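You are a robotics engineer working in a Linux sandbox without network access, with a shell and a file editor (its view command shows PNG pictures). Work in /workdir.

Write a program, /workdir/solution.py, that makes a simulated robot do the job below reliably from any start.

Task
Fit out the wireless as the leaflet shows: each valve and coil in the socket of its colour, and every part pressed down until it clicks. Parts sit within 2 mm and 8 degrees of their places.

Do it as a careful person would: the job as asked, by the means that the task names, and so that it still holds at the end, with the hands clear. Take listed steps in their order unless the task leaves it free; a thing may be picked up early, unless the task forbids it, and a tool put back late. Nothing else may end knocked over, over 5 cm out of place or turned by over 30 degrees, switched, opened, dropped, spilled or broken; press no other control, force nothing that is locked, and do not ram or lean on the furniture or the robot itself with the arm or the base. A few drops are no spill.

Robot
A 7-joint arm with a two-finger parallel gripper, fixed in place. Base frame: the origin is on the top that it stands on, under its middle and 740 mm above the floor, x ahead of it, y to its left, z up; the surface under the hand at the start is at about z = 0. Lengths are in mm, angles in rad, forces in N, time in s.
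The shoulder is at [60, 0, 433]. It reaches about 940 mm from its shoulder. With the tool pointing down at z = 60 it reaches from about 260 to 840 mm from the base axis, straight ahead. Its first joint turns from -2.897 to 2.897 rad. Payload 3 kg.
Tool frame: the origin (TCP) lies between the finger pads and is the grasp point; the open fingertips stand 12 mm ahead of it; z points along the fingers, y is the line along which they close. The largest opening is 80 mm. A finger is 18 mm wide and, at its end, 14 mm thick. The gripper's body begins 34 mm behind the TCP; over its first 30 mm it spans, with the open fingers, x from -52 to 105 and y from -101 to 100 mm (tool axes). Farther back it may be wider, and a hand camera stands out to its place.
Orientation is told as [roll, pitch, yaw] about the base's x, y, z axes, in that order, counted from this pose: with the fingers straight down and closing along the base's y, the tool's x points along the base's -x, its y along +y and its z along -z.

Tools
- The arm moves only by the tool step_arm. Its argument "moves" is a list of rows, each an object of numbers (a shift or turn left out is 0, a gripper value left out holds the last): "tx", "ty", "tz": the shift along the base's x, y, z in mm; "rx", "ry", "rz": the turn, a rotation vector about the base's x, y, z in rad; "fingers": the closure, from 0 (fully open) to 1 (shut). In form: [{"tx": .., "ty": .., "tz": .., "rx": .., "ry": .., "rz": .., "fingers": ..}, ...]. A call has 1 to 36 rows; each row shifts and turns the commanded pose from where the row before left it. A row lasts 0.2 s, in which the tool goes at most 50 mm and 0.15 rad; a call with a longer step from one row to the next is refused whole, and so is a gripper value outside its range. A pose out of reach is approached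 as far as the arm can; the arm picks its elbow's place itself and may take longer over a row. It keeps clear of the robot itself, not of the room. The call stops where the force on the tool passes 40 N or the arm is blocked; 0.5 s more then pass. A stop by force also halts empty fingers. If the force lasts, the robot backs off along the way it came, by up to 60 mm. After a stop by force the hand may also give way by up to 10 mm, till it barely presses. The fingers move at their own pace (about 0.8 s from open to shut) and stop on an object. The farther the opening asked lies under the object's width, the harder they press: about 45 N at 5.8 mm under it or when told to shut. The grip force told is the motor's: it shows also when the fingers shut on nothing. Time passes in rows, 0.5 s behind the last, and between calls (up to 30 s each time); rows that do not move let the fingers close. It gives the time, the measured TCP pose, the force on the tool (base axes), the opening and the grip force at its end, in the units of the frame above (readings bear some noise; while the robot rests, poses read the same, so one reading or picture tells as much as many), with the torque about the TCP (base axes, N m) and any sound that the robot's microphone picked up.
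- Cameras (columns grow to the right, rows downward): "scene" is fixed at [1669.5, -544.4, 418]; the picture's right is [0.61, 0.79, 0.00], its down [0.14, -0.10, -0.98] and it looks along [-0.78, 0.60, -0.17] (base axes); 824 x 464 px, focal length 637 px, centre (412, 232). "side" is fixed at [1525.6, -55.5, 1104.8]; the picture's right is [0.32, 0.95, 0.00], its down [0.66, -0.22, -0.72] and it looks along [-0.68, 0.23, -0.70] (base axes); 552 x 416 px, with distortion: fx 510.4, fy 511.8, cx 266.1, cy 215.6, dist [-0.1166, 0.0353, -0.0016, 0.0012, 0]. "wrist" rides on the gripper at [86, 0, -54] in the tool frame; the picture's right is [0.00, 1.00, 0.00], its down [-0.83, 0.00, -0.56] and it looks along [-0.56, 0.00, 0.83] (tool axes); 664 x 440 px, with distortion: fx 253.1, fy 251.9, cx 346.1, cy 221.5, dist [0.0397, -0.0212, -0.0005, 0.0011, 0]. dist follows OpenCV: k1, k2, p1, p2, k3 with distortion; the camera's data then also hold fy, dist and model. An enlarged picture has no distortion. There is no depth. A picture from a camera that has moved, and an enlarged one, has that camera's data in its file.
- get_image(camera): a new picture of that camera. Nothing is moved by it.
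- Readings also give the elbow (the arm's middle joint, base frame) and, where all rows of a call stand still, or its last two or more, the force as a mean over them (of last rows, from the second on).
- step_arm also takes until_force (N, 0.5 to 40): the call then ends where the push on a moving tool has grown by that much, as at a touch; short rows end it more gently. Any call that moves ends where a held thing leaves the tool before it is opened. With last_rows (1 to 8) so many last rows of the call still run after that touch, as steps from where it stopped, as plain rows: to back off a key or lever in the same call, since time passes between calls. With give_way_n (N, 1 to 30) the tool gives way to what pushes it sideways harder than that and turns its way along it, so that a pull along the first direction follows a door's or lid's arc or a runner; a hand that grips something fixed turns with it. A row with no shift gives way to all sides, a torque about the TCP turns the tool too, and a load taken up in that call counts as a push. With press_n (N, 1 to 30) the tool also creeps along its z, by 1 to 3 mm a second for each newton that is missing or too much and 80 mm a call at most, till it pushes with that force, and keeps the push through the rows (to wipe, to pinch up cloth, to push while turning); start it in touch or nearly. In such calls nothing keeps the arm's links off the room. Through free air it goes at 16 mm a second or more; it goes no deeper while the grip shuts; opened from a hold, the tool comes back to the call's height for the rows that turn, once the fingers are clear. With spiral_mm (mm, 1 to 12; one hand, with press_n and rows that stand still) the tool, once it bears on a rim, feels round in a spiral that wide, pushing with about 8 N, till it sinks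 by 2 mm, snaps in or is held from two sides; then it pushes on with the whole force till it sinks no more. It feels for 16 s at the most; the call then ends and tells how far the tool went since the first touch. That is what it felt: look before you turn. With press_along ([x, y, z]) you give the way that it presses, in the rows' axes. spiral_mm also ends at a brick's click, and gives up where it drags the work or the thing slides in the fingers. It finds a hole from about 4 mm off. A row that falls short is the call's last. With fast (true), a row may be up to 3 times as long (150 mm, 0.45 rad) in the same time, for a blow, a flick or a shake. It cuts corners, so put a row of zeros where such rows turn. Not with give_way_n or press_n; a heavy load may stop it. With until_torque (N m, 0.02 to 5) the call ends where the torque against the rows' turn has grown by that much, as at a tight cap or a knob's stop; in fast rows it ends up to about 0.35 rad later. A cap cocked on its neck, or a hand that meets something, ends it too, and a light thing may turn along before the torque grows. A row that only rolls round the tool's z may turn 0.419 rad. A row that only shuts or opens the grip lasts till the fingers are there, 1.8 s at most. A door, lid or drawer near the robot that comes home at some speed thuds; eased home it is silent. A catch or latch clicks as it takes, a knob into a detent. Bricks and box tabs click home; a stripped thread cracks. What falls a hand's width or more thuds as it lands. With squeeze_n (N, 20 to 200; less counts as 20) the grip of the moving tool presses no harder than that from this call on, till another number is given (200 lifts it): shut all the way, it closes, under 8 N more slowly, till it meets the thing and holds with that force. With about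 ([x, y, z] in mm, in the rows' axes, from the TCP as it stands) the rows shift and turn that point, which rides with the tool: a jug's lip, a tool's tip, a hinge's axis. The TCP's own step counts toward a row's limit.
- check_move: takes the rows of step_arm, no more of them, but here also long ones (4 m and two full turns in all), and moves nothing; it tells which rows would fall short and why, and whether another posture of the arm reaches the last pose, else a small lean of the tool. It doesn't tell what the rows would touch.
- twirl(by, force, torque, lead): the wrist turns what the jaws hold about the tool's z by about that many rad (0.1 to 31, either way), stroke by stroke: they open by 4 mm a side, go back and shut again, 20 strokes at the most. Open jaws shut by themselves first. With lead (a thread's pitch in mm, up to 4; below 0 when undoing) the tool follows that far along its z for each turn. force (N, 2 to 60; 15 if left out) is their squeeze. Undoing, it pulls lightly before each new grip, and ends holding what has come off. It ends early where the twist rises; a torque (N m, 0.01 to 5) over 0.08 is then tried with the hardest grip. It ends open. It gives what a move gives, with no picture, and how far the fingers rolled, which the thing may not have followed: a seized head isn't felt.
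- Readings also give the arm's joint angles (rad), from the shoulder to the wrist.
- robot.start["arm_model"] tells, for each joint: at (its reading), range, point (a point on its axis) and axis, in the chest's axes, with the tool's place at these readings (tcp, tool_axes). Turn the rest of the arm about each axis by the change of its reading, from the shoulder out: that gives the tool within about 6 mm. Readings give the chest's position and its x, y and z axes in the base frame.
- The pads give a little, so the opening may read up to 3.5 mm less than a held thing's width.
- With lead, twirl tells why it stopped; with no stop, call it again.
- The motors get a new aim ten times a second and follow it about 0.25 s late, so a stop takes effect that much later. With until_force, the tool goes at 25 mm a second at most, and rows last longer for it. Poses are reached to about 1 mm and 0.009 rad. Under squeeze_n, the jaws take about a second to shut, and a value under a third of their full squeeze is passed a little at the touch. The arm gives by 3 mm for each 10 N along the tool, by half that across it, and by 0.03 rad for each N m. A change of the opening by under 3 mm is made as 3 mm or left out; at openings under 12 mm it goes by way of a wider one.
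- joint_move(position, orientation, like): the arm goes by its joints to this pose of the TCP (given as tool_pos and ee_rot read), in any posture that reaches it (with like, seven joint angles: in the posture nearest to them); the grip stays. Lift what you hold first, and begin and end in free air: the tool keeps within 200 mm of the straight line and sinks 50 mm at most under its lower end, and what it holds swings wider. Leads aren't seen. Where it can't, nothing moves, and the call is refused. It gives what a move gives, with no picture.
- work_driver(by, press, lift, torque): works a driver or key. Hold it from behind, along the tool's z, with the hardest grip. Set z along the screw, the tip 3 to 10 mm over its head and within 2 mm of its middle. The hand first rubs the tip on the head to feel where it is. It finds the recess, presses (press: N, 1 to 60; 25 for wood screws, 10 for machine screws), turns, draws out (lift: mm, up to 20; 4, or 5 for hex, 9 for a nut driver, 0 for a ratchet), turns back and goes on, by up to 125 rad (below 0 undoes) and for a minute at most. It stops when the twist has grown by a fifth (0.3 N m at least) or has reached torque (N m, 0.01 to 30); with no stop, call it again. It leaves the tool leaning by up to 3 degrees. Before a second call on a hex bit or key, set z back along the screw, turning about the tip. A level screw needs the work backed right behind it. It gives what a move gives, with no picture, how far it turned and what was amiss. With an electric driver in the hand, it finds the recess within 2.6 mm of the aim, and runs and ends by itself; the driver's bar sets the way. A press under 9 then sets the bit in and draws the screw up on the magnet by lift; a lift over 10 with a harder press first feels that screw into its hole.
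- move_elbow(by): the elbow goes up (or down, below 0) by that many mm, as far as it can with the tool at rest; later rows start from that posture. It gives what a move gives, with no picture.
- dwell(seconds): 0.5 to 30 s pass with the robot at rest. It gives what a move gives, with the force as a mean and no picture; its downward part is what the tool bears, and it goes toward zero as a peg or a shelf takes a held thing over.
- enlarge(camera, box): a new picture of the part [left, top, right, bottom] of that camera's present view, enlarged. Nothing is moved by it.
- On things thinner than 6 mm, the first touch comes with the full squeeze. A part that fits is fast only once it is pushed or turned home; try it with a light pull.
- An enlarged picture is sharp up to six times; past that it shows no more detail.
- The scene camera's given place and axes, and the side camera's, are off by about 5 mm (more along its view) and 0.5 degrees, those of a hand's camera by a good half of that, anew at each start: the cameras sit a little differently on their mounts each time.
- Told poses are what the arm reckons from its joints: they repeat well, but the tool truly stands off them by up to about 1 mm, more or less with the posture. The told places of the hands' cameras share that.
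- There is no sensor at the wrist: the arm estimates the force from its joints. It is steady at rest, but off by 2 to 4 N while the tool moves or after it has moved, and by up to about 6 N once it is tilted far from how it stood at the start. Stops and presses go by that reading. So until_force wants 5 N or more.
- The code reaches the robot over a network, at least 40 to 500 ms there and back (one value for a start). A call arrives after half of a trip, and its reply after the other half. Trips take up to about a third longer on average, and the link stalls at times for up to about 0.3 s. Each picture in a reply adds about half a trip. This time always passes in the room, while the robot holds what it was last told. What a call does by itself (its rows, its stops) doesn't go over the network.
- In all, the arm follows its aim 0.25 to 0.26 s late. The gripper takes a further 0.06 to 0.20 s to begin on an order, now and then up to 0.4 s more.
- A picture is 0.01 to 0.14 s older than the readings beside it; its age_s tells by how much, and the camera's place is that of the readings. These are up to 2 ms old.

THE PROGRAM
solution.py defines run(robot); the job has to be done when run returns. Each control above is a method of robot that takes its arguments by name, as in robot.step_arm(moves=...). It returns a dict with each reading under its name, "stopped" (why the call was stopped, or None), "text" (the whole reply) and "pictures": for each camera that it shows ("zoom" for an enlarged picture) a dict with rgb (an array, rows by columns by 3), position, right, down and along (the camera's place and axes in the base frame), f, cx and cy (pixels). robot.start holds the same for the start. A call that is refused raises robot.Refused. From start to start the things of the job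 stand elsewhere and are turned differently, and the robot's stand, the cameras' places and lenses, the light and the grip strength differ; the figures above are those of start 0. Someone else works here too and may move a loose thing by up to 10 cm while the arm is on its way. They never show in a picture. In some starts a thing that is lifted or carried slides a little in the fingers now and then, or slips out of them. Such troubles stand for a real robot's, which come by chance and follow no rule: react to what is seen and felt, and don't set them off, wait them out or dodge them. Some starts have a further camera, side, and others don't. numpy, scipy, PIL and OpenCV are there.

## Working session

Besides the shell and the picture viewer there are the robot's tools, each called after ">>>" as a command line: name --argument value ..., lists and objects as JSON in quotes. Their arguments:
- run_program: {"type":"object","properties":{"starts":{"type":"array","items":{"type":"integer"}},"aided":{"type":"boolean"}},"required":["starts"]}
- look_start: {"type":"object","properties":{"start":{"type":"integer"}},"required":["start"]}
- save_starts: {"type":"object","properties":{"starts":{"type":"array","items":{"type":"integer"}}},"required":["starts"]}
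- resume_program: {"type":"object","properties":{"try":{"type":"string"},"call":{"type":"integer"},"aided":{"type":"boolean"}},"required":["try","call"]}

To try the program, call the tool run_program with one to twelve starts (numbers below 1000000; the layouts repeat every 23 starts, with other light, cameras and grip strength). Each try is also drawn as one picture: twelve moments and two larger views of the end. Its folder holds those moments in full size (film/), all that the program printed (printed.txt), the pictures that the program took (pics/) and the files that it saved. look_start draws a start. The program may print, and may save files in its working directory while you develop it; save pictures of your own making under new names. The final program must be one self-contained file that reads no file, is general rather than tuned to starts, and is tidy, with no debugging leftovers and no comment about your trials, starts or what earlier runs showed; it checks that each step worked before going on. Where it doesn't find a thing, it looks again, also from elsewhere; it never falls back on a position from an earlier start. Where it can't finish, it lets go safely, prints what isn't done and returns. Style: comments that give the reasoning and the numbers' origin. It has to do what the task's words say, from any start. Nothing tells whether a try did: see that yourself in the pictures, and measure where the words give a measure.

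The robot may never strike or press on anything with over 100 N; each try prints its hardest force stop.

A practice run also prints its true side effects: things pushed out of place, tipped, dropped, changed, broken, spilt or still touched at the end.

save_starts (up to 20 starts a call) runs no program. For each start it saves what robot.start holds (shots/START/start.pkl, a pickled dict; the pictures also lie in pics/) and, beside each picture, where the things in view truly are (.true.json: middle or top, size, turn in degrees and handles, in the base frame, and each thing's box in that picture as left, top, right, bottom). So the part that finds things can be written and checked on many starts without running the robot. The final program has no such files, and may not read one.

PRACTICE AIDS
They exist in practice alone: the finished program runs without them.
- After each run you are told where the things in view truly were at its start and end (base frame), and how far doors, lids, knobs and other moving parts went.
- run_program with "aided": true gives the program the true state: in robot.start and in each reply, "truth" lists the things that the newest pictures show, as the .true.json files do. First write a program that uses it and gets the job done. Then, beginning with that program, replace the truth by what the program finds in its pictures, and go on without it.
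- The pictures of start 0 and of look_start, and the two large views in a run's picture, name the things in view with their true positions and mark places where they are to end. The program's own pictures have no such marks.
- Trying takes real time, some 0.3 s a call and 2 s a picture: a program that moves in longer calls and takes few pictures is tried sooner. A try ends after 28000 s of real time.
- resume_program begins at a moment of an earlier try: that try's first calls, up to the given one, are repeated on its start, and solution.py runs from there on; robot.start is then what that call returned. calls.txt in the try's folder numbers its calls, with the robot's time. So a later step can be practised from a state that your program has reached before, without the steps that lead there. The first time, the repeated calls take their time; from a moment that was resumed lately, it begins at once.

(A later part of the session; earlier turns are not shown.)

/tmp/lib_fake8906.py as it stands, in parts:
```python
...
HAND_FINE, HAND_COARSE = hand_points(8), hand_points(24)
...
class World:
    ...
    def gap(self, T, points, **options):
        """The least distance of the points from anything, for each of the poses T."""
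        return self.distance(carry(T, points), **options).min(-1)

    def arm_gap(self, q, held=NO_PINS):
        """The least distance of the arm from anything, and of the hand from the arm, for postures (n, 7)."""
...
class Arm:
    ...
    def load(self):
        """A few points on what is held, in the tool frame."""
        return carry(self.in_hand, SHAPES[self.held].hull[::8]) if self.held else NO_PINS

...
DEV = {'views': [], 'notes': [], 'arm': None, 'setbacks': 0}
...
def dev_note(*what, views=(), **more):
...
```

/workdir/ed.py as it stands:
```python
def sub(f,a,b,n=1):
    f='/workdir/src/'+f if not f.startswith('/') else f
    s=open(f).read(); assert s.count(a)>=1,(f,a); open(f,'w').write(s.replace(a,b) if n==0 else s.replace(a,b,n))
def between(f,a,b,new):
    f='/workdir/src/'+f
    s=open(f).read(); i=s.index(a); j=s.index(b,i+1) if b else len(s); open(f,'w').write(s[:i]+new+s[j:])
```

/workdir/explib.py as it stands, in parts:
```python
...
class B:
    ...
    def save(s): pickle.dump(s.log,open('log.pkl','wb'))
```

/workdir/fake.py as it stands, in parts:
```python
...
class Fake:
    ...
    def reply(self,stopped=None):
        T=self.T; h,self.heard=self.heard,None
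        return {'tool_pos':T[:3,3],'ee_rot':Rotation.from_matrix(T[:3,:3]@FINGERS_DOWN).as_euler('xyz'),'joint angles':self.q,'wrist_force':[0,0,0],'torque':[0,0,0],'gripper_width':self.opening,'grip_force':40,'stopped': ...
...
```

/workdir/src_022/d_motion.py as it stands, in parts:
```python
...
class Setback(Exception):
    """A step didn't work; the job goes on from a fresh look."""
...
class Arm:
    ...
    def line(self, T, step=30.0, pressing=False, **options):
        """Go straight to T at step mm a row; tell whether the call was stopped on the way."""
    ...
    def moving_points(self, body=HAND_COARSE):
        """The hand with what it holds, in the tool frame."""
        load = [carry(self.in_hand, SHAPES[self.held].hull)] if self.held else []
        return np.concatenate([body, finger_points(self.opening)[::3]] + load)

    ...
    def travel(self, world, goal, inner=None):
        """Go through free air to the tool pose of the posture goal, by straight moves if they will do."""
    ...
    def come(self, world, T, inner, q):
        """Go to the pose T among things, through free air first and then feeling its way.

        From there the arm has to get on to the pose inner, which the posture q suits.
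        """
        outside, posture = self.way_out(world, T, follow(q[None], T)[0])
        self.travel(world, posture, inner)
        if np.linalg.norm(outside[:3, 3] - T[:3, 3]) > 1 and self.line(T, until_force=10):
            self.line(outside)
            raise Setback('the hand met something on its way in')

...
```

>>> run_program --starts '[104,105,106,93]'

```text
start 104: the program ran to its end; ended at 1317 s after 709 calls; force stops 0; side effects: none; picture: runs/023_start104/film.png
truly, at the start (base frame, mm): grey radio valve middle [538.0, 77.0, 19.0], turned -87.0 degrees; gold radio valve middle [525.0, 14.0, 19.0], turned -2.0 degrees; red radio valve middle [626.0, 279.0, 60.0], turned 45.0 degrees; green tuning coil middle [618.0, 160.0, 23.0], turned -91.0 degrees; blue tuning coil middle [685.0, 301.0, 29.0], turned -158.0 degrees; frame aerial middle [653.0, 442.0, 22.0], turned -129.0 degrees; screening can middle [293.0, 28.0, 36.0], turned 123.0 degrees; tuning knob middle [247.0, 136.0, 24.0], turned -41.0 degrees; beige work board middle [438.0, 240.0, 12.0], turned 45.0 degrees
truly, at the end (base frame, mm): grey radio valve middle [297.0, 244.0, 109.0], turned -134.0 degrees; gold radio valve middle [347.0, 294.0, 116.0], turned 45.0 degrees; red radio valve middle [393.0, 340.0, 116.0], turned 135.0 degrees; green tuning coil middle [352.0, 189.0, 104.0], turned 45.0 degrees; blue tuning coil middle [401.0, 238.0, 110.0], turned 45.0 degrees; frame aerial middle [440.0, 388.0, 142.0], turned -134.0 degrees; screening can middle [297.0, 244.0, 115.0], turned -31.0 degrees; tuning knob middle [471.0, 308.0, 82.0], turned -89.0 degrees; wireless case middle [393.0, 286.0, 46.0], turned 45.0 degrees; beige work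 board middle [439.0, 241.0, 12.0], turned 45.0 degrees; wireless leaflet middle [513.0, 689.0, 133.0], turned 45.0 degrees
Setback: the grey valve left the fingers
Setback: the gold valve left the fingers
Setback: the red valve left the fingers
Setback: the knob left the fingers
All parts are seated and have clicked.

start 105: the program ran to its end; ended at 1287 s after 696 calls; force stops 0; side effects: none; picture: runs/023_start105/film.png
truly, at the start (base frame, mm): grey radio valve middle [465.0, -30.0, 26.0], turned 154.0 degrees; gold radio valve middle [731.0, 23.0, 19.0], turned -65.0 degrees; red radio valve middle [654.0, 249.0, 29.0], turned -141.0 degrees; green tuning coil middle [573.0, 228.0, 37.0], turned -135.0 degrees; blue tuning coil middle [558.0, 25.0, 19.0], turned -22.0 degrees; frame aerial middle [671.0, 388.0, 16.0], turned 35.0 degrees; screening can middle [285.0, -44.0, 36.0], turned 88.0 degrees; tuning knob middle [246.0, 82.0, 24.0], turned 47.0 degrees; wireless case middle [392.0, 216.0, 46.0], turned 45.0 degrees; beige work board middle [438.0, 170.0, 12.0], turned 45.0 degrees
truly, at the end (base frame, mm): grey radio valve middle [297.0, 173.0, 109.0], turned 135.0 degrees; gold radio valve middle [347.0, 223.0, 116.0], turned -135.0 degrees; red radio valve middle [393.0, 270.0, 116.0], turned -44.0 degrees; green tuning coil middle [352.0, 118.0, 104.0], turned -134.0 degrees; blue tuning coil middle [401.0, 168.0, 110.0], turned -135.0 degrees; frame aerial middle [440.0, 317.0, 142.0], turned -135.0 degrees; screening can middle [297.0, 173.0, 115.0], turned 144.0 degrees; tuning knob middle [471.0, 237.0, 82.0], turned -16.0 degrees; wireless case middle [393.0, 216.0, 46.0], turned 45.0 degrees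; beige work board middle [439.0, 170.0, 12.0], turned 45.0 degrees
Setback: the hand met something at the knob
Setback: the gold valve left the fingers
Setback: the red valve left the fingers
Setback: the blue coil left the fingers
All parts are seated and have clicked.

start 106: the program ran to its end; ended at 780 s after 393 calls; force stops 0; side effects: none; picture: runs/023_start106/film.png
truly, at the start (base frame, mm): grey radio valve middle [432.0, -108.0, 26.0], turned -22.0 degrees; gold radio valve middle [762.0, 301.0, 29.0], turned 177.0 degrees; red radio valve middle [729.0, 255.0, 29.0], turned -146.0 degrees; green tuning coil middle [688.0, -95.0, 19.0], turned -50.0 degrees; blue tuning coil middle [698.0, 84.0, 23.0], turned 10.0 degrees; frame aerial middle [724.0, 359.0, 25.0], turned -78.0 degrees; screening can middle [368.0, 32.0, 36.0], turned 127.0 degrees; tuning knob middle [297.0, -38.0, 24.0], turned -161.0 degrees; wireless case middle [463.0, 216.0, 46.0], turned 45.0 degrees; beige work board middle [509.0, 170.0, 12.0], turned 45.0 degrees
truly, at the end (base frame, mm): grey radio valve middle [368.0, 174.0, 109.0], turned 45.0 degrees; gold radio valve middle [417.0, 223.0, 116.0], turned 134.0 degrees; red radio valve middle [464.0, 270.0, 116.0], turned 134.0 degrees; green tuning coil middle [423.0, 119.0, 104.0], turned -135.0 degrees; blue tuning coil middle [472.0, 168.0, 110.0], turned 45.0 degrees; frame aerial middle [511.0, 317.0, 142.0], turned -135.0 degrees; screening can middle [367.0, 174.0, 115.0], turned 120.0 degrees; tuning knob middle [541.0, 237.0, 82.0], turned 74.0 degrees; wireless case middle [464.0, 216.0, 46.0], turned 45.0 degrees; beige work board middle [509.0, 170.0, 12.0], turned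 45.0 degrees
All parts are seated and have clicked.

start 93: the program ran to its end; ended at 1076 s after 530 calls; force stops 0; side effects: none; picture: runs/023_start93/film.png
truly, at the start (base frame, mm): grey radio valve middle [388.0, -330.0, 16.0], turned -99.0 degrees; gold radio valve middle [421.0, -174.0, 29.0], turned 91.0 degrees; red radio valve middle [651.0, -226.0, 29.0], turned -36.0 degrees; green tuning coil middle [329.0, -187.0, 29.0], turned 74.0 degrees; blue tuning coil middle [549.0, -327.0, 23.0], turned -115.0 degrees; frame aerial middle [675.0, -160.0, 86.0], turned 0.0 degrees; screening can middle [260.0, -132.0, 36.0], turned 6.0 degrees; tuning knob middle [236.0, -57.0, 24.0], turned 149.0 degrees; wireless case middle [430.0, -75.0, 46.0], turned 0.0 degrees; beige work board middle [430.0, -140.0, 12.0], turned 0.0 degrees
truly, at the end (base frame, mm): grey radio valve middle [332.0, -37.0, 109.0], turned 90.0 degrees; gold radio valve middle [402.0, -37.0, 116.0], turned 90.0 degrees; red radio valve middle [468.0, -37.0, 116.0], turned 0.0 degrees; green tuning coil middle [332.0, -115.0, 104.0], turned 179.0 degrees; blue tuning coil middle [402.0, -115.0, 110.0], turned 0.0 degrees; frame aerial middle [535.0, -37.0, 142.0], turned 1.0 degrees; screening can middle [332.0, -37.0, 115.0], turned 16.0 degrees; tuning knob middle [500.0, -115.0, 82.0], turned -51.0 degrees; wireless case middle [430.0, -75.0, 46.0], turned 0.0 degrees; beige work board middle [430.0, -140.0, 12.0], turned 0.0 degrees
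All parts are seated and have clicked.
```

View /workdir/runs/023_start104/film.png

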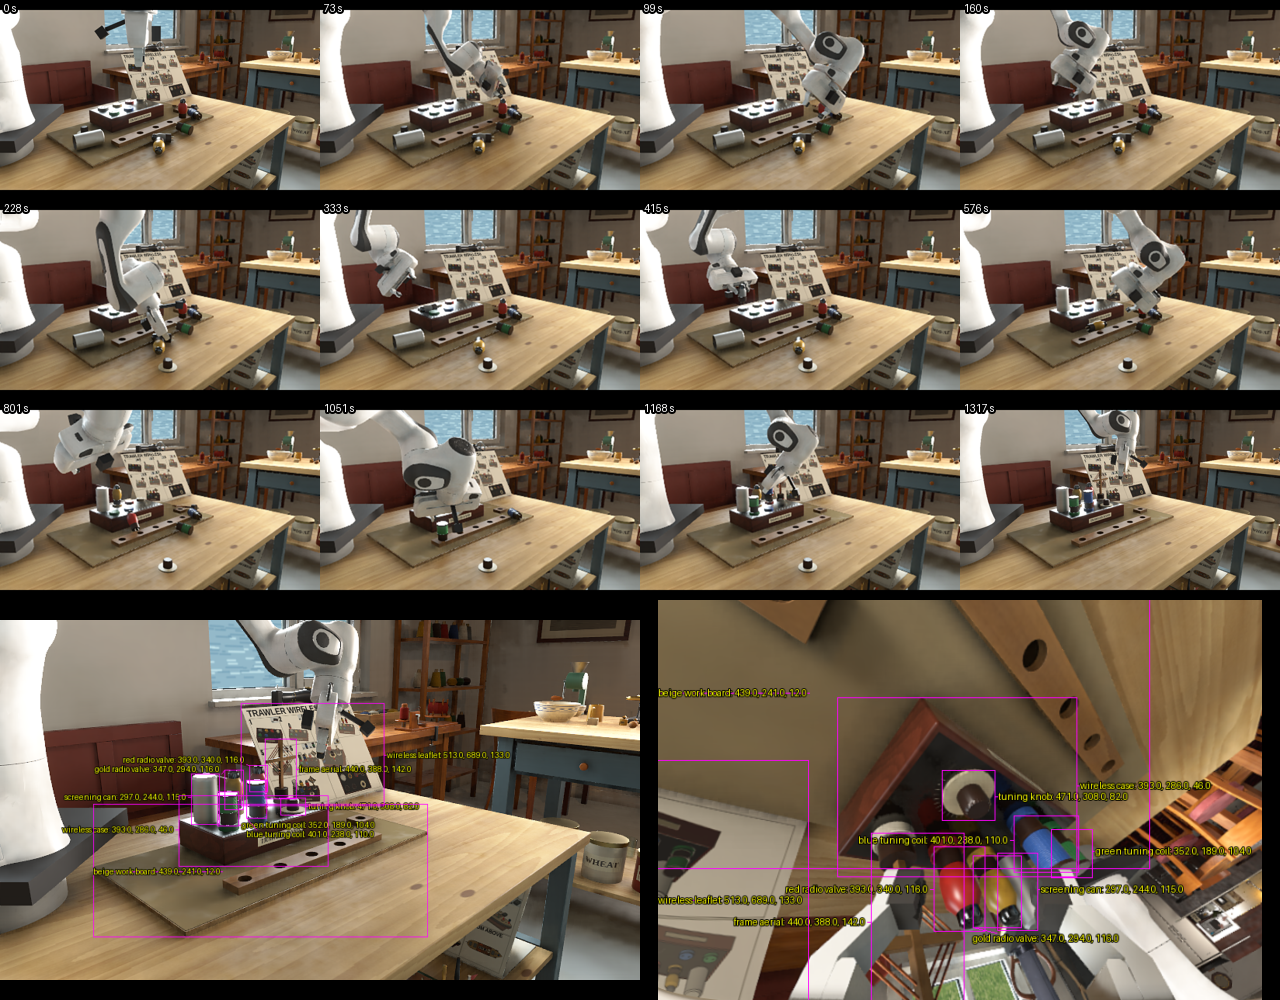

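```bash
cd /workdir; ls runs/023_start104 runs/023_start104/film | head -40
```

```text
runs/023_start104:
calls.txt
film
film.png
pics
printed.txt
solution.py

runs/023_start104/film:
00_0s.png
01_73s.png
02_99s.png
03_160s.png
04_228s.png
05_333s.png
06_415s.png
07_576s.png
08_801s.png
09_1051s.png
10_1168s.png
11_1317s.png
```

```bash
cd /workdir; ls shots/0 shots/0/pics; python - <<'EOF'
import json,glob
for f in glob.glob('shots/0/pics/*scene*.true.json')[:1]+glob.glob('start0/pics/*side*.json'):
    print(f); d=json.load(open(f))
    print(json.dumps(d)[:2500])
EOF
ls -la pics | head -60; ls runs/00[1-4]*/ | head -60
```

```text
shots/0:
pics
start.pkl

shots/0/pics:
000_scene.json
000_scene.png
000_scene.true.json
000_side.json
000_side.png
000_side.true.json
000_wrist.json
000_wrist.png
000_wrist.true.json
shots/0/pics/000_scene.true.json
{"time_s": 0.0, "things": [{"name": "grey radio valve", "centre": [391.0, 155.0, 26.0], "size": [32.0, 32.0, 79.0], "yaw": 103.0, "tilt": 90, "foot_top_z": [7.0, 45.0], "box": [300, 283, 328, 300]}, {"name": "gold radio valve", "centre": [776.0, 208.0, 29.0], "size": [38.0, 38.0, 93.0], "yaw": 114.0, "tilt": 91, "foot_top_z": [6.0, 52.0], "box": [413, 315, 461, 337]}, {"name": "red radio valve", "centre": [692.0, 210.0, 29.0], "size": [38.0, 38.0, 93.0], "yaw": -178.0, "tilt": 90, "foot_top_z": [8.0, 50.0], "box": [391, 304, 431, 326]}, {"name": "green tuning coil", "centre": [587.0, 58.0, 19.0], "size": [38.0, 38.0, 69.0], "yaw": 79.0, "tilt": 90, "foot_top_z": [-8.0, 46.0], "box": [309, 311, 335, 336]}, {"name": "blue tuning coil", "centre": [313.0, 158.0, 29.0], "size": [38.0, 38.0, 81.0], "yaw": 79.0, "tilt": 90, "foot_top_z": [9.0, 49.0], "box": [287, 272, 309, 291]}, {"name": "frame aerial", "centre": [725.0, 290.0, 86.0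], "size": [90.0, 32.0, 146.0], "yaw": 0.0, "tilt": 0, "foot_top_z": [13.0, 159.0], "box": [436, 249, 468, 316]}, {"name": "screening can", "centre": [263.0, 282.0, 36.0], "size": [51.0, 51.0, 93.0], "yaw": 33.0, "tilt": 90, "foot_top_z": [4.0, 68.0], "box": [316, 256, 348, 282]}, {"name": "tuning knob", "centre": [264.0, 362.0, 24.0], "size": [54.0, 54.0, 27.0], "yaw": -116.0, "tilt": 0, "foot_top_z": [10.0, 37.0]}, {"name": "beige work board", "centre": [480.0, 310.0, 12.0], "size": [620.0, 330.0, 24.0], "yaw": 0.0, "tilt": 0, "foot_top_z": [0.0, 24.0], "box": [269, 265, 536, 349]}]}
start0/pics/000_side.json
{"position": [1525.6, -55.5, 1104.8], "right": [0.3218, 0.9468, 0.0], "down": [0.6616, -0.2248, -0.7154], "along": [-0.6773, 0.2302, -0.6988], "f": 510.4, "cx": 266.1, "cy": 215.6, "fy": 511.8, "dist": [-0.1166, 0.0353, -0.0016, 0.0012, 0], "model": "radial", "age_s": 0.022}
total 26068
drwxr-xr-x  2 agent agent    4096 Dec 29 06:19 .
drwxr-xr-x 11 agent agent    4096 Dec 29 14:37 ..
-rw-r--r--  1 agent agent  892869 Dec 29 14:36 a.png
-rw-r--r--  1 agent agent 1369163 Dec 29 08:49 b.png
-rw-r--r--  1 agent agent 7065454 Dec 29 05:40 m_scene0.png
-rw-r--r--  1 agent agent 6442340 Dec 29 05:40 m_scene1.png
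-rw-r--r--  1 agent agent 4095918 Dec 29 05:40 m_side0.png
-rw-r--r--  1 agent agent 3859650 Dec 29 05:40 m_side1.png
-rw-r--r--  1 agent agent 1467693 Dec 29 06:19 s0.png
-rw-r--r--  1 agent agent 1480828 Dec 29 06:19 s10.png
runs/003_start0/:
calls.txt
film
film.png
pics
printed.txt
solution.py

runs/004_start0/:
calls.txt
film
film.png
log.pkl
pics
printed.txt
solution.py
```

```bash
cd /workdir; ls runs | head -20; ls runs/001*/pics runs/002*/pics | head -80; python - <<'EOF'
from PIL import Image
import glob
fs=sorted(glob.glob('runs/001*/pics/*zoom*.png')+glob.glob('runs/002*/pics/*zoom*.png'))
print(len(fs))
W=6; ims=[Image.open(f).convert('RGB').resize((220,146)) for f in fs[:48]]
M=Image.new('RGB',(220*W,146*((len(ims)+W-1)//W)))
for k,i in enumerate(ims): M.paste(i,(220*(k%W),146*(k//W)))
M.save('pics/a.png'); print(fs[:48])
EOF
```

```text
003_start0
004_start0
005_start0
006_start2
007_start1
007_start16
008_start0
008_start10
008_start11
008_start2
008_start3
008_start4
008_start5
008_start6
008_start7
008_start8
008_start9
009_start12
009_start13
009_start14
0ls: cannot access 'runs/001*/pics': No such file or directory
ls: cannot access 'runs/002*/pics': No such file or directory
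Traceback (most recent call last):
AttributeError: '_idat' object has no attribute 'fileno'

During handling of the above exception, another exception occurred:

Traceback (most recent call last):
  File "<stdin>", line 8, in <module>
ValueError: cannot write empty image
```

View /workdir/pics/a.png

```bash
cd /workdir; ls runs/003_start0/pics runs/004_start0/pics runs/005_start0/pics | head -80; python - <<'EOF'
from PIL import Image
import glob
fs=sorted(glob.glob('runs/003*/pics/*zoom*.png')+glob.glob('runs/004*/pics/*zoom*.png'))
print(len(fs))
W=6; ims=[Image.open(f).convert('RGB').resize((220,146)) for f in fs[:48]]
M=Image.new('RGB',(220*W,146*((len(ims)+W-1)//W)))
for k,i in enumerate(ims): M.paste(i,(220*(k%W),146*(k//W)))
M.save('pics/a.png'); print([f[5:] for f in fs[:48]])
EOF
```

```text
runs/003_start0/pics:
000_scene.json
000_scene.png
000_side.json
000_side.png
000_wrist.json
000_wrist.png
001_zoom.json
001_zoom.png
002_zoom.json
002_zoom.png
003_zoom.json
003_zoom.png
004_zoom.json
004_zoom.png
005_zoom.json
005_zoom.png
006_zoom.json
006_zoom.png
007_zoom.json
007_zoom.png
008_zoom.json
008_zoom.png

runs/004_start0/pics:
000_scene.json
000_scene.png
000_side.json
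000_side.png
000_wrist.json
000_wrist.png
004_zoom.json
004_zoom.png
005_wrist.json
005_wrist.png
007_zoom.json
007_zoom.png
009_zoom.json
009_zoom.png
012_zoom.json
012_zoom.png
014_zoom.json
014_zoom.png
016_zoom.json
016_zoom.png
019_zoom.json
019_zoom.png
021_zoom.json
021_zoom.png
025_zoom.json
025_zoom.png
027_zoom.json
027_zoom.png
029_zoom.json
029_zoom.png
032_zoom.json
032_zoom.png
034_zoom.json
034_zoom.png
036_zoom.json
036_zoom.png
039_zoom.json
039_zoom.png
043_zoom.json
043_zoom.png
045_zoom.json
045_zoom.png

runs/005_start0/pics:
000_scene.json
000_scene.png
000_side.json
000_side.png
000_wrist.json
000_wrist.png
002_zoom.json
002_zoom.png
003_zoom.json
003_zoom.png
006_zoom.json
25
['003_start0/pics/001_zoom.png', '003_start0/pics/002_zoom.png', '003_start0/pics/003_zoom.png', '003_start0/pics/004_zoom.png', '003_start0/pics/005_zoom.png', '003_start0/pics/006_zoom.png', '003_start0/pics/007_zoom.png', '003_start0/pics/008_zoom.png', '004_start0/pics/004_zoom.png', '004_start0/pics/007_zoom.png', '004_start0/pics/009_zoom.png', '004_start0/pics/012_zoom.png', '004_start0/pics/014_zoom.png', '004_start0/pics/016_zoom.png', '004_start0/pics/019_zoom.png', '004_start0/pics/021_zoom.png', '004_start0/pics/025_zoom.png', '004_start0/pics/027_zoom.png', '004_start0/pics/029_zoom.png', '004_start0/pics/032_zoom.png', '004_start0/pics/034_zoom.png', '004_start0/pics/036_zoom.png', '004_start0/pics/039_zoom.png', '004_start0/pics/043_zoom.png', '004_start0/pics/045_zoom.png']
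```

View /workdir/pics/a.png

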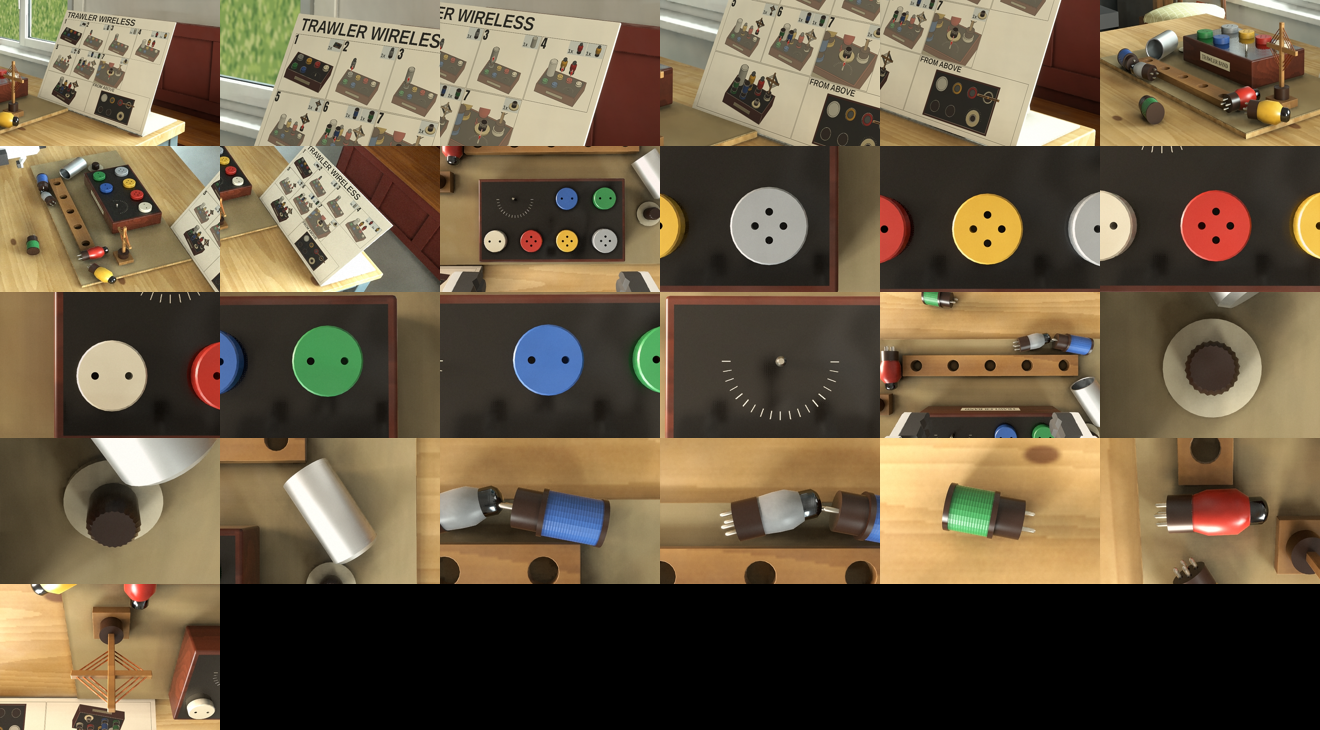

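>>> run_program --starts '[2300,2302,2303,2304,2307,2308,2311,2315,2320,2322]'

```text
start 2300: the program ran to its end; ended at 950 s after 536 calls; force stops 0; side effects: none; picture: runs/024_start2300/film.png
truly, at the start (base frame, mm): grey radio valve middle [391.0, 155.0, 26.0], turned 103.0 degrees; gold radio valve middle [776.0, 208.0, 29.0], turned 114.0 degrees; red radio valve middle [692.0, 210.0, 29.0], turned -178.0 degrees; green tuning coil middle [587.0, 58.0, 19.0], turned 79.0 degrees; blue tuning coil middle [313.0, 158.0, 29.0], turned 79.0 degrees; frame aerial middle [725.0, 290.0, 86.0], turned 0.0 degrees; screening can middle [263.0, 282.0, 36.0], turned 33.0 degrees; tuning knob middle [264.0, 362.0, 24.0], turned -116.0 degrees; wireless case middle [480.0, 375.0, 46.0], turned 0.0 degrees; beige work board middle [480.0, 310.0, 12.0], turned 0.0 degrees
truly, at the end (base frame, mm): grey radio valve middle [382.0, 413.0, 109.0], turned -180.0 degrees; gold radio valve middle [453.0, 413.0, 116.0], turned 0.0 degrees; red radio valve middle [519.0, 413.0, 116.0], turned -90.0 degrees; green tuning coil middle [382.0, 335.0, 104.0], turned 180.0 degrees; blue tuning coil middle [452.0, 335.0, 110.0], turned 0.0 degrees; frame aerial middle [585.0, 413.0, 142.0], turned 1.0 degrees; screening can middle [382.0, 413.0, 115.0], turned 8.0 degrees; tuning knob middle [550.0, 335.0, 82.0], turned 12.0 degrees; wireless case middle [480.0, 375.0, 46.0], turned 0.0 degrees; beige work board middle [480.0, 310.0, 12.0], turned 0.0 degrees
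Setback: the gold valve left the fingers
Setback: the hand met something on its way in
All parts are seated and have clicked.

start 2302: the program ran to its end; ended at 957 s after 500 calls; force stops 0; side effects: none; picture: runs/024_start2302/film.png
truly, at the start (base frame, mm): grey radio valve middle [381.0, -383.0, 26.0], turned 90.0 degrees; gold radio valve middle [282.0, -440.0, 19.0], turned -157.0 degrees; red radio valve middle [640.0, -345.0, 60.0], turned 0.0 degrees; green tuning coil middle [628.0, -436.0, 19.0], turned -175.0 degrees; blue tuning coil middle [471.0, -393.0, 29.0], turned 79.0 degrees; frame aerial middle [786.0, -271.0, 20.0], turned -145.0 degrees; screening can middle [211.0, -228.0, 35.0], turned 116.0 degrees; tuning knob middle [245.0, -145.0, 24.0], turned 0.0 degrees
truly, at the end (base frame, mm): grey radio valve middle [382.0, -137.0, 109.0], turned -89.0 degrees; gold radio valve middle [452.0, -137.0, 116.0], turned 0.0 degrees; red radio valve middle [519.0, -137.0, 116.0], turned 91.0 degrees; green tuning coil middle [382.0, -215.0, 104.0], turned -180.0 degrees; blue tuning coil middle [452.0, -215.0, 110.0], turned 0.0 degrees; frame aerial middle [585.0, -137.0, 142.0], turned 180.0 degrees; screening can middle [382.0, -137.0, 115.0], turned 38.0 degrees; tuning knob middle [550.0, -215.0, 82.0], turned 100.0 degrees; wireless case middle [480.0, -175.0, 46.0], turned 0.0 degrees; beige work board middle [480.0, -240.0, 12.0], turned 0.0 degrees
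Setback: the aerial does not go into the rack
Setback: the hand met something on its way in
All parts are seated and have clicked.

start 2303: the program ran to its end; ended at 913 s after 476 calls; force stops 0; side effects: none; picture: runs/024_start2303/film.png
truly, at the start (base frame, mm): grey radio valve middle [533.0, 112.0, 17.0], turned -39.0 degrees; gold radio valve middle [508.0, 258.0, 29.0], turned 79.0 degrees; red radio valve middle [696.0, 232.0, 29.0], turned 20.0 degrees; green tuning coil middle [259.0, 171.0, 29.0], turned 164.0 degrees; blue tuning coil middle [386.0, 119.0, 21.0], turned -90.0 degrees; frame aerial middle [790.0, 253.0, 18.0], turned 98.0 degrees; screening can middle [216.0, 271.0, 36.0], turned 102.0 degrees; tuning knob middle [310.0, 255.0, 24.0], turned 93.0 degrees; beige work board middle [480.0, 310.0, 12.0], turned 0.0 degrees; wireless case middle [480.0, 375.0, 46.0], turned 0.0 degrees
truly, at the end (base frame, mm): grey radio valve middle [382.0, 414.0, 109.0], turned 89.0 degrees; gold radio valve middle [453.0, 414.0, 116.0], turned 0.0 degrees; red radio valve middle [519.0, 414.0, 116.0], turned -90.0 degrees; green tuning coil middle [382.0, 336.0, 104.0], turned 180.0 degrees; blue tuning coil middle [452.0, 336.0, 110.0], turned 0.0 degrees; frame aerial middle [585.0, 414.0, 142.0], turned 180.0 degrees; screening can middle [382.0, 414.0, 115.0], turned -34.0 degrees; tuning knob middle [550.0, 336.0, 82.0], turned 133.0 degrees; wireless case middle [480.0, 376.0, 46.0], turned 0.0 degrees; beige work board middle [480.0, 311.0, 12.0], turned 0.0 degrees
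All parts are seated and have clicked.

start 2304: the program ran to its end; ended at 1038 s after 673 calls; force stops 0; side effects: none; picture: runs/024_start2304/film.png
truly, at the start (base frame, mm): grey radio valve middle [547.0, 100.0, 16.0], turned -137.0 degrees; gold radio valve middle [269.0, 184.0, 29.0], turned -3.0 degrees; red radio valve middle [728.0, 201.0, 29.0], turned -18.0 degrees; green tuning coil middle [490.0, 260.0, 29.0], turned 82.0 degrees; blue tuning coil middle [498.0, 126.0, 24.0], turned -155.0 degrees; frame aerial middle [725.0, 290.0, 86.0], turned 0.0 degrees; screening can middle [251.0, 257.0, 36.0], turned 111.0 degrees; tuning knob middle [245.0, 405.0, 24.0], turned 0.0 degrees; wireless case middle [480.0, 375.0, 46.0], turned 0.0 degrees; beige work board middle [480.0, 310.0, 12.0], turned 0.0 degrees
truly, at the end (base frame, mm): grey radio valve middle [382.0, 413.0, 109.0], turned 90.0 degrees; gold radio valve middle [452.0, 414.0, 116.0], turned 0.0 degrees; red radio valve middle [518.0, 413.0, 116.0], turned -180.0 degrees; green tuning coil middle [382.0, 335.0, 104.0], turned 0.0 degrees; blue tuning coil middle [452.0, 336.0, 110.0], turned 1.0 degrees; frame aerial middle [585.0, 414.0, 142.0], turned 1.0 degrees; screening can middle [382.0, 413.0, 115.0], turned 153.0 degrees; tuning knob middle [550.0, 336.0, 82.0], turned 114.0 degrees; wireless case middle [480.0, 376.0, 46.0], turned 0.0 degrees; beige work board middle [480.0, 310.0, 12.0], turned 0.0 degrees
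Setback: the hand met something on its way in
Setback: the blue coil does not go in
All parts are seated and have clicked.

start 2307: the program ran to its end; ended at 966 s after 431 calls; force stops 0; side effects: none; picture: runs/024_start2307/film.png
truly, at the start (base frame, mm): grey radio valve middle [548.0, -65.0, 16.0], turned 105.0 degrees; gold radio valve middle [421.0, -60.0, 29.0], turned -153.0 degrees; red radio valve middle [601.0, 280.0, 29.0], turned 127.0 degrees; green tuning coil middle [587.0, 107.0, 29.0], turned 137.0 degrees; blue tuning coil middle [695.0, 87.0, 19.0], turned 115.0 degrees; frame aerial middle [709.0, 392.0, 18.0], turned 175.0 degrees; screening can middle [338.0, 54.0, 36.0], turned 111.0 degrees; tuning knob middle [269.0, 122.0, 24.0], turned 171.0 degrees; beige work board middle [474.0, 205.0, 12.0], turned 45.0 degrees; wireless case middle [428.0, 251.0, 46.0], turned 45.0 degrees
truly, at the end (base frame, mm): grey radio valve middle [332.0, 209.0, 109.0], turned -135.0 degrees; gold radio valve middle [382.0, 259.0, 116.0], turned 45.0 degrees; red radio valve middle [429.0, 306.0, 116.0], turned 135.0 degrees; green tuning coil middle [387.0, 154.0, 104.0], turned -135.0 degrees; blue tuning coil middle [437.0, 203.0, 110.0], turned -135.0 degrees; frame aerial middle [476.0, 352.0, 142.0], turned -135.0 degrees; screening can middle [332.0, 209.0, 115.0], turned 166.0 degrees; tuning knob middle [506.0, 273.0, 82.0], turned -88.0 degrees; wireless case middle [428.0, 251.0, 46.0], turned 45.0 degrees; beige work board middle [474.0, 205.0, 12.0], turned 45.0 degrees
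All parts are seated and have clicked.

start 2308: the program ran to its end; ended at 1064 s after 562 calls; force stops 0; side effects: none; picture: runs/024_start2308/film.png
truly, at the start (base frame, mm): grey radio valve middle [341.0, -70.0, 26.0], turned 129.0 degrees; gold radio valve middle [402.0, 53.0, 29.0], turned 138.0 degrees; red radio valve middle [603.0, 273.0, 52.0], turned -34.0 degrees; green tuning coil middle [574.0, 33.0, 21.0], turned -100.0 degrees; blue tuning coil middle [568.0, 225.0, 29.0], turned 127.0 degrees; frame aerial middle [640.0, 347.0, 28.0], turned -177.0 degrees; screening can middle [276.0, -25.0, 36.0], turned 46.0 degrees; tuning knob middle [260.0, 139.0, 24.0], turned -101.0 degrees; wireless case middle [428.0, 251.0, 46.0], turned 45.0 degrees; beige work board middle [474.0, 205.0, 12.0], turned 45.0 degrees
truly, at the end (base frame, mm): grey radio valve middle [332.0, 209.0, 109.0], turned 135.0 degrees; gold radio valve middle [382.0, 259.0, 116.0], turned 45.0 degrees; red radio valve middle [429.0, 305.0, 116.0], turned 44.0 degrees; green tuning coil middle [387.0, 154.0, 104.0], turned -135.0 degrees; blue tuning coil middle [437.0, 203.0, 110.0], turned 46.0 degrees; frame aerial middle [476.0, 352.0, 142.0], turned -135.0 degrees; screening can middle [332.0, 209.0, 115.0], turned 8.0 degrees; tuning knob middle [506.0, 273.0, 82.0], turned 21.0 degrees; wireless case middle [428.0, 251.0, 46.0], turned 45.0 degrees; beige work board middle [474.0, 205.0, 12.0], turned 45.0 degrees
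All parts are seated and have clicked.

start 2311: the program ran to its end; ended at 1177 s after 489 calls; force stops 0; side effects: none; picture: runs/024_start2311/film.png
truly, at the start (base frame, mm): grey radio valve middle [386.0, 435.0, 17.0], turned -56.0 degrees; gold radio valve middle [383.0, 568.0, 22.0], turned 30.0 degrees; red radio valve middle [295.0, 640.0, 60.0], turned 90.0 degrees; green tuning coil middle [247.0, 478.0, 29.0], turned -146.0 degrees; blue tuning coil middle [274.0, 745.0, 29.0], turned 163.0 degrees; frame aerial middle [210.0, 725.0, 86.0], turned 90.0 degrees; screening can middle [211.0, 271.0, 36.0], turned -139.0 degrees; tuning knob middle [111.0, 278.0, 24.0], turned 23.0 degrees
truly, at the end (base frame, mm): grey radio valve middle [87.0, 383.0, 109.0], turned -180.0 degrees; gold radio valve middle [87.0, 453.0, 116.0], turned 0.0 degrees; red radio valve middle [87.0, 519.0, 116.0], turned -180.0 degrees; green tuning coil middle [165.0, 383.0, 104.0], turned 90.0 degrees; blue tuning coil middle [165.0, 453.0, 110.0], turned 90.0 degrees; frame aerial middle [87.0, 586.0, 142.0], turned 90.0 degrees; screening can middle [87.0, 383.0, 115.0], turned 25.0 degrees; tuning knob middle [165.0, 551.0, 82.0], turned -78.0 degrees; wireless case middle [125.0, 481.0, 46.0], turned 90.0 degrees; beige work board middle [190.0, 481.0, 12.0], turned 90.0 degrees
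Setback: the hand met something on its way in
All parts are seated and have clicked.

start 2315: the program ran to its end; ended at 1161 s after 601 calls; force stops 0; side effects: none; picture: runs/024_start2315/film.png
truly, at the start (base frame, mm): grey radio valve middle [254.0, 261.0, 26.0], turned -91.0 degrees; gold radio valve middle [287.0, 623.0, 29.0], turned 178.0 degrees; red radio valve middle [246.0, 714.0, 29.0], turned 102.0 degrees; green tuning coil middle [331.0, 509.0, 19.0], turned -49.0 degrees; blue tuning coil middle [415.0, 485.0, 19.0], turned 47.0 degrees; frame aerial middle [186.0, 783.0, 18.0], turned -131.0 degrees; screening can middle [177.0, 274.0, 36.0], turned -167.0 degrees; tuning knob middle [45.0, 245.0, 24.0], turned 90.0 degrees; wireless case middle [75.0, 480.0, 46.0], turned 90.0 degrees; beige work board middle [140.0, 480.0, 12.0], turned 90.0 degrees
truly, at the end (base frame, mm): grey radio valve middle [38.0, 382.0, 109.0], turned 90.0 degrees; gold radio valve middle [38.0, 452.0, 116.0], turned -180.0 degrees; red radio valve middle [38.0, 518.0, 116.0], turned -90.0 degrees; green tuning coil middle [115.0, 382.0, 104.0], turned 90.0 degrees; blue tuning coil middle [115.0, 452.0, 110.0], turned 90.0 degrees; frame aerial middle [37.0, 585.0, 142.0], turned -90.0 degrees; screening can middle [37.0, 382.0, 115.0], turned -154.0 degrees; tuning knob middle [115.0, 550.0, 82.0], turned 4.0 degrees; wireless case middle [75.0, 480.0, 46.0], turned 90.0 degrees; beige work board middle [140.0, 480.0, 12.0], turned 90.0 degrees
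Setback: the gold valve left the fingers
Setback: the red valve left the fingers
Setback: the aerial left the fingers
All parts are seated and have clicked.

start 2320: the program ran to its end; ended at 877 s after 503 calls; force stops 0; side effects: none; picture: runs/024_start2320/film.png
truly, at the start (base frame, mm): grey radio valve middle [425.0, -329.0, 20.0], turned -124.0 degrees; gold radio valve middle [610.0, -296.0, 29.0], turned 100.0 degrees; red radio valve middle [757.0, -228.0, 29.0], turned -177.0 degrees; green tuning coil middle [355.0, -186.0, 29.0], turned 75.0 degrees; blue tuning coil middle [340.0, -377.0, 19.0], turned -112.0 degrees; frame aerial middle [748.0, -146.0, 29.0], turned -83.0 degrees; screening can middle [249.0, -178.0, 36.0], turned -18.0 degrees; tuning knob middle [245.0, -45.0, 24.0], turned 0.0 degrees; wireless case middle [480.0, -75.0, 46.0], turned 0.0 degrees; beige work board middle [480.0, -140.0, 12.0], turned 0.0 degrees; wireless leaflet middle [850.0, 125.0, 133.0], turned 0.0 degrees
truly, at the end (base frame, mm): grey radio valve middle [382.0, -37.0, 109.0], turned 90.0 degrees; gold radio valve middle [453.0, -37.0, 116.0], turned -90.0 degrees; red radio valve middle [519.0, -38.0, 116.0], turned -179.0 degrees; green tuning coil middle [382.0, -115.0, 104.0], turned -179.0 degrees; blue tuning coil middle [452.0, -115.0, 110.0], turned -179.0 degrees; frame aerial middle [585.0, -37.0, 142.0], turned 0.0 degrees; screening can middle [382.0, -37.0, 115.0], turned 133.0 degrees; tuning knob middle [550.0, -115.0, 82.0], turned -100.0 degrees; wireless case middle [480.0, -75.0, 46.0], turned 0.0 degrees; beige work board middle [480.0, -140.0, 12.0], turned 0.0 degrees
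Setback: the hand met something at the aerial
Setback: the fingers missed the green coil
All parts are seated and have clicked.

start 2322: the program ran to its end; ended at 1044 s after 503 calls; force stops 0; side effects: none; picture: runs/024_start2322/film.png
truly, at the start (base frame, mm): grey radio valve middle [114.0, 318.0, 17.0], turned 102.0 degrees; gold radio valve middle [121.0, 395.0, 22.0], turned -99.0 degrees; red radio valve middle [273.0, 267.0, 29.0], turned -8.0 degrees; green tuning coil middle [141.0, 618.0, 28.0], turned -166.0 degrees; blue tuning coil middle [255.0, 531.0, 29.0], turned -29.0 degrees; frame aerial middle [290.0, 175.0, 86.0], turned -90.0 degrees; screening can middle [266.0, 685.0, 36.0], turned -87.0 degrees; tuning knob middle [347.0, 654.0, 24.0], turned 75.0 degrees; wireless case middle [375.0, 420.0, 46.0], turned -90.0 degrees; beige work board middle [310.0, 420.0, 12.0], turned -90.0 degrees
truly, at the end (base frame, mm): grey radio valve middle [414.0, 518.0, 109.0], turned 0.0 degrees; gold radio valve middle [414.0, 449.0, 116.0], turned -90.0 degrees; red radio valve middle [414.0, 382.0, 116.0], turned 0.0 degrees; green tuning coil middle [336.0, 518.0, 104.0], turned 90.0 degrees; blue tuning coil middle [336.0, 448.0, 110.0], turned -90.0 degrees; frame aerial middle [414.0, 315.0, 142.0], turned -90.0 degrees; screening can middle [414.0, 518.0, 115.0], turned -13.0 degrees; tuning knob middle [336.0, 350.0, 82.0], turned -119.0 degrees; wireless case middle [376.0, 420.0, 46.0], turned -90.0 degrees; beige work board middle [310.0, 420.0, 12.0], turned -90.0 degrees
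All parts are seated and have clicked.
```

```bash
cd /workdir; cp solution.py solution_023.py; cp -r src src_023; head -c 1500 runs/024_start2300/calls.txt; echo; grep -n "until_force': 10\|until_force=10\|\"until_force\": 10" runs/024_start2300/calls.txt | head -5 | cut -c1-400; cat runs/024_start2300/printed.txt
```

```text
1 1.8 s step_arm
2 1.9 s enlarge
3 4.6 s step_arm
4 4.8 s enlarge
5 6.7 s step_arm
6 6.8 s enlarge
7 9.4 s step_arm
8 9.5 s enlarge
9 13.8 s step_arm
10 13.9 s enlarge
11 19.8 s step_arm
12 19.9 s enlarge
13 22.5 s step_arm
14 22.6 s enlarge
15 26.0 s step_arm
16 26.1 s enlarge
17 28.7 s step_arm
18 28.8 s enlarge
19 62.2 s step_arm
20 62.3 s enlarge
21 67.7 s step_arm
22 67.8 s enlarge
23 75.7 s step_arm
24 75.8 s enlarge
25 82.7 s step_arm
26 82.8 s enlarge
27 87.4 s step_arm
28 87.5 s enlarge
29 94.0 s step_arm
30 94.1 s enlarge
31 100.9 s step_arm
32 101.0 s enlarge
33 106.7 s step_arm
34 106.9 s enlarge
35 115.7 s step_arm
36 115.8 s enlarge
37 122.0 s step_arm
38 122.2 s enlarge
39 127.4 s step_arm
40 127.5 s enlarge
41 133.8 s step_arm
42 133.9 s enlarge
43 138.5 s step_arm
44 138.6 s enlarge
45 142.4 s step_arm
46 142.6 s enlarge
47 148.6 s step_arm
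48 148.7 s enlarge
49 152.0 s step_arm
50 152.1 s enlarge
51 157.4 s step_arm
52 165.0 s step_arm
53 165.1 s enlarge
54 171.5 s step_arm
55 171.6 s enlarge
56 178.5 s step_arm
57 186.4 s step_arm
58 189.3 s step_arm
59 189.4 s enlarge
60 191.7 s step_arm
61 192.8 s step_arm
62 193.8 s step_arm
63 195.4 s step_arm
64 196.9 s step_arm
65 197.0 s enlarge
66 197.2 s enlarge
67 205.5 s step_arm
68 212.3 s step_arm
69 213.2 s step_arm
70 213.3 s enlarge
71 213.6 s enlarge
72 213.9 s enlarge
73 215.1 s step_arm
74 215.9 s step_arm
75 216.7 s step_arm
76 217.6 s step_arm
77 219.0 s step_arm
78 219.8 s step_arm
79 220.6 s step_arm

Setback: the gold valve left the fingers
Setback: the hand met something on its way in
All parts are seated and have clicked.
```

View /workdir/runs/024_start2304/film.png

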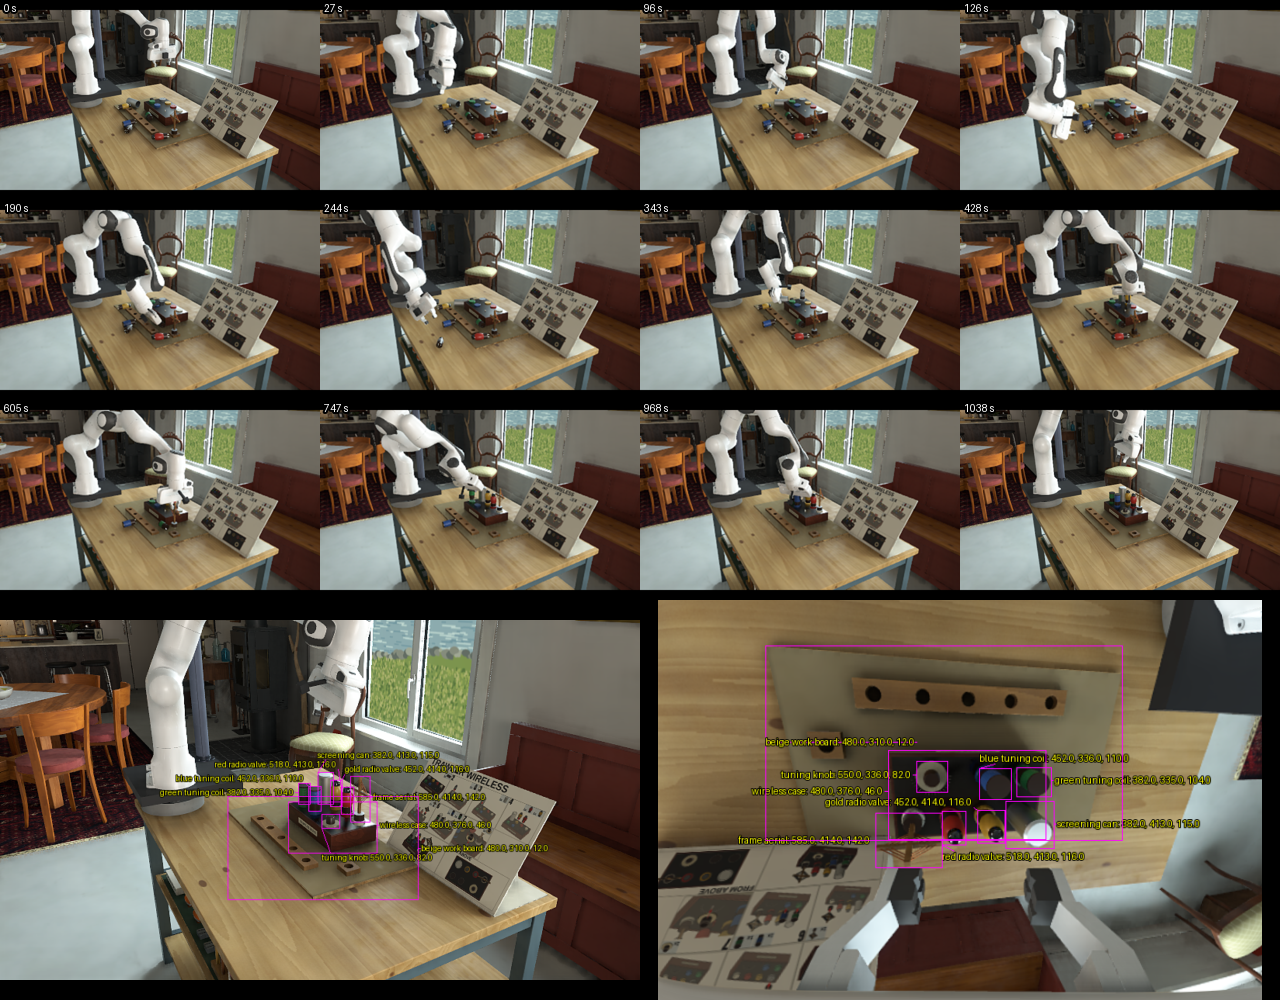

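```bash
cd /workdir; cat > /tmp/e.py <<'EOF'
from ed import *
sub('d_motion.py','''            self.line(outside)
            raise Setback('the hand met something on its way in')''','''            dev_note('  MET', self.held, T[:3, 3] - outside[:3, 3], self.tool[:3, 3] - outside[:3, 3], self.force, self.reply['stopped'], world.gap(self.tool, self.moving_points(HAND_FINE)), world.arm_gap(self.q[None]), self.q, tool=self.tool)  #DEV
            self.line(outside)
            dev_note('  back', self.force)  #DEV
            raise Setback('the hand met something on its way in')''')
sub('d_motion.py','''        self.travel(world, posture, inner)
        if np''','''        self.travel(world, posture, inner)
        dev_note('  outside', T[:3, 3] - outside[:3, 3], self.force)  #DEV
        if np''')
EOF
PYTHONPATH=. python /tmp/e.py; python build.py
```

```text
2678 lines
```

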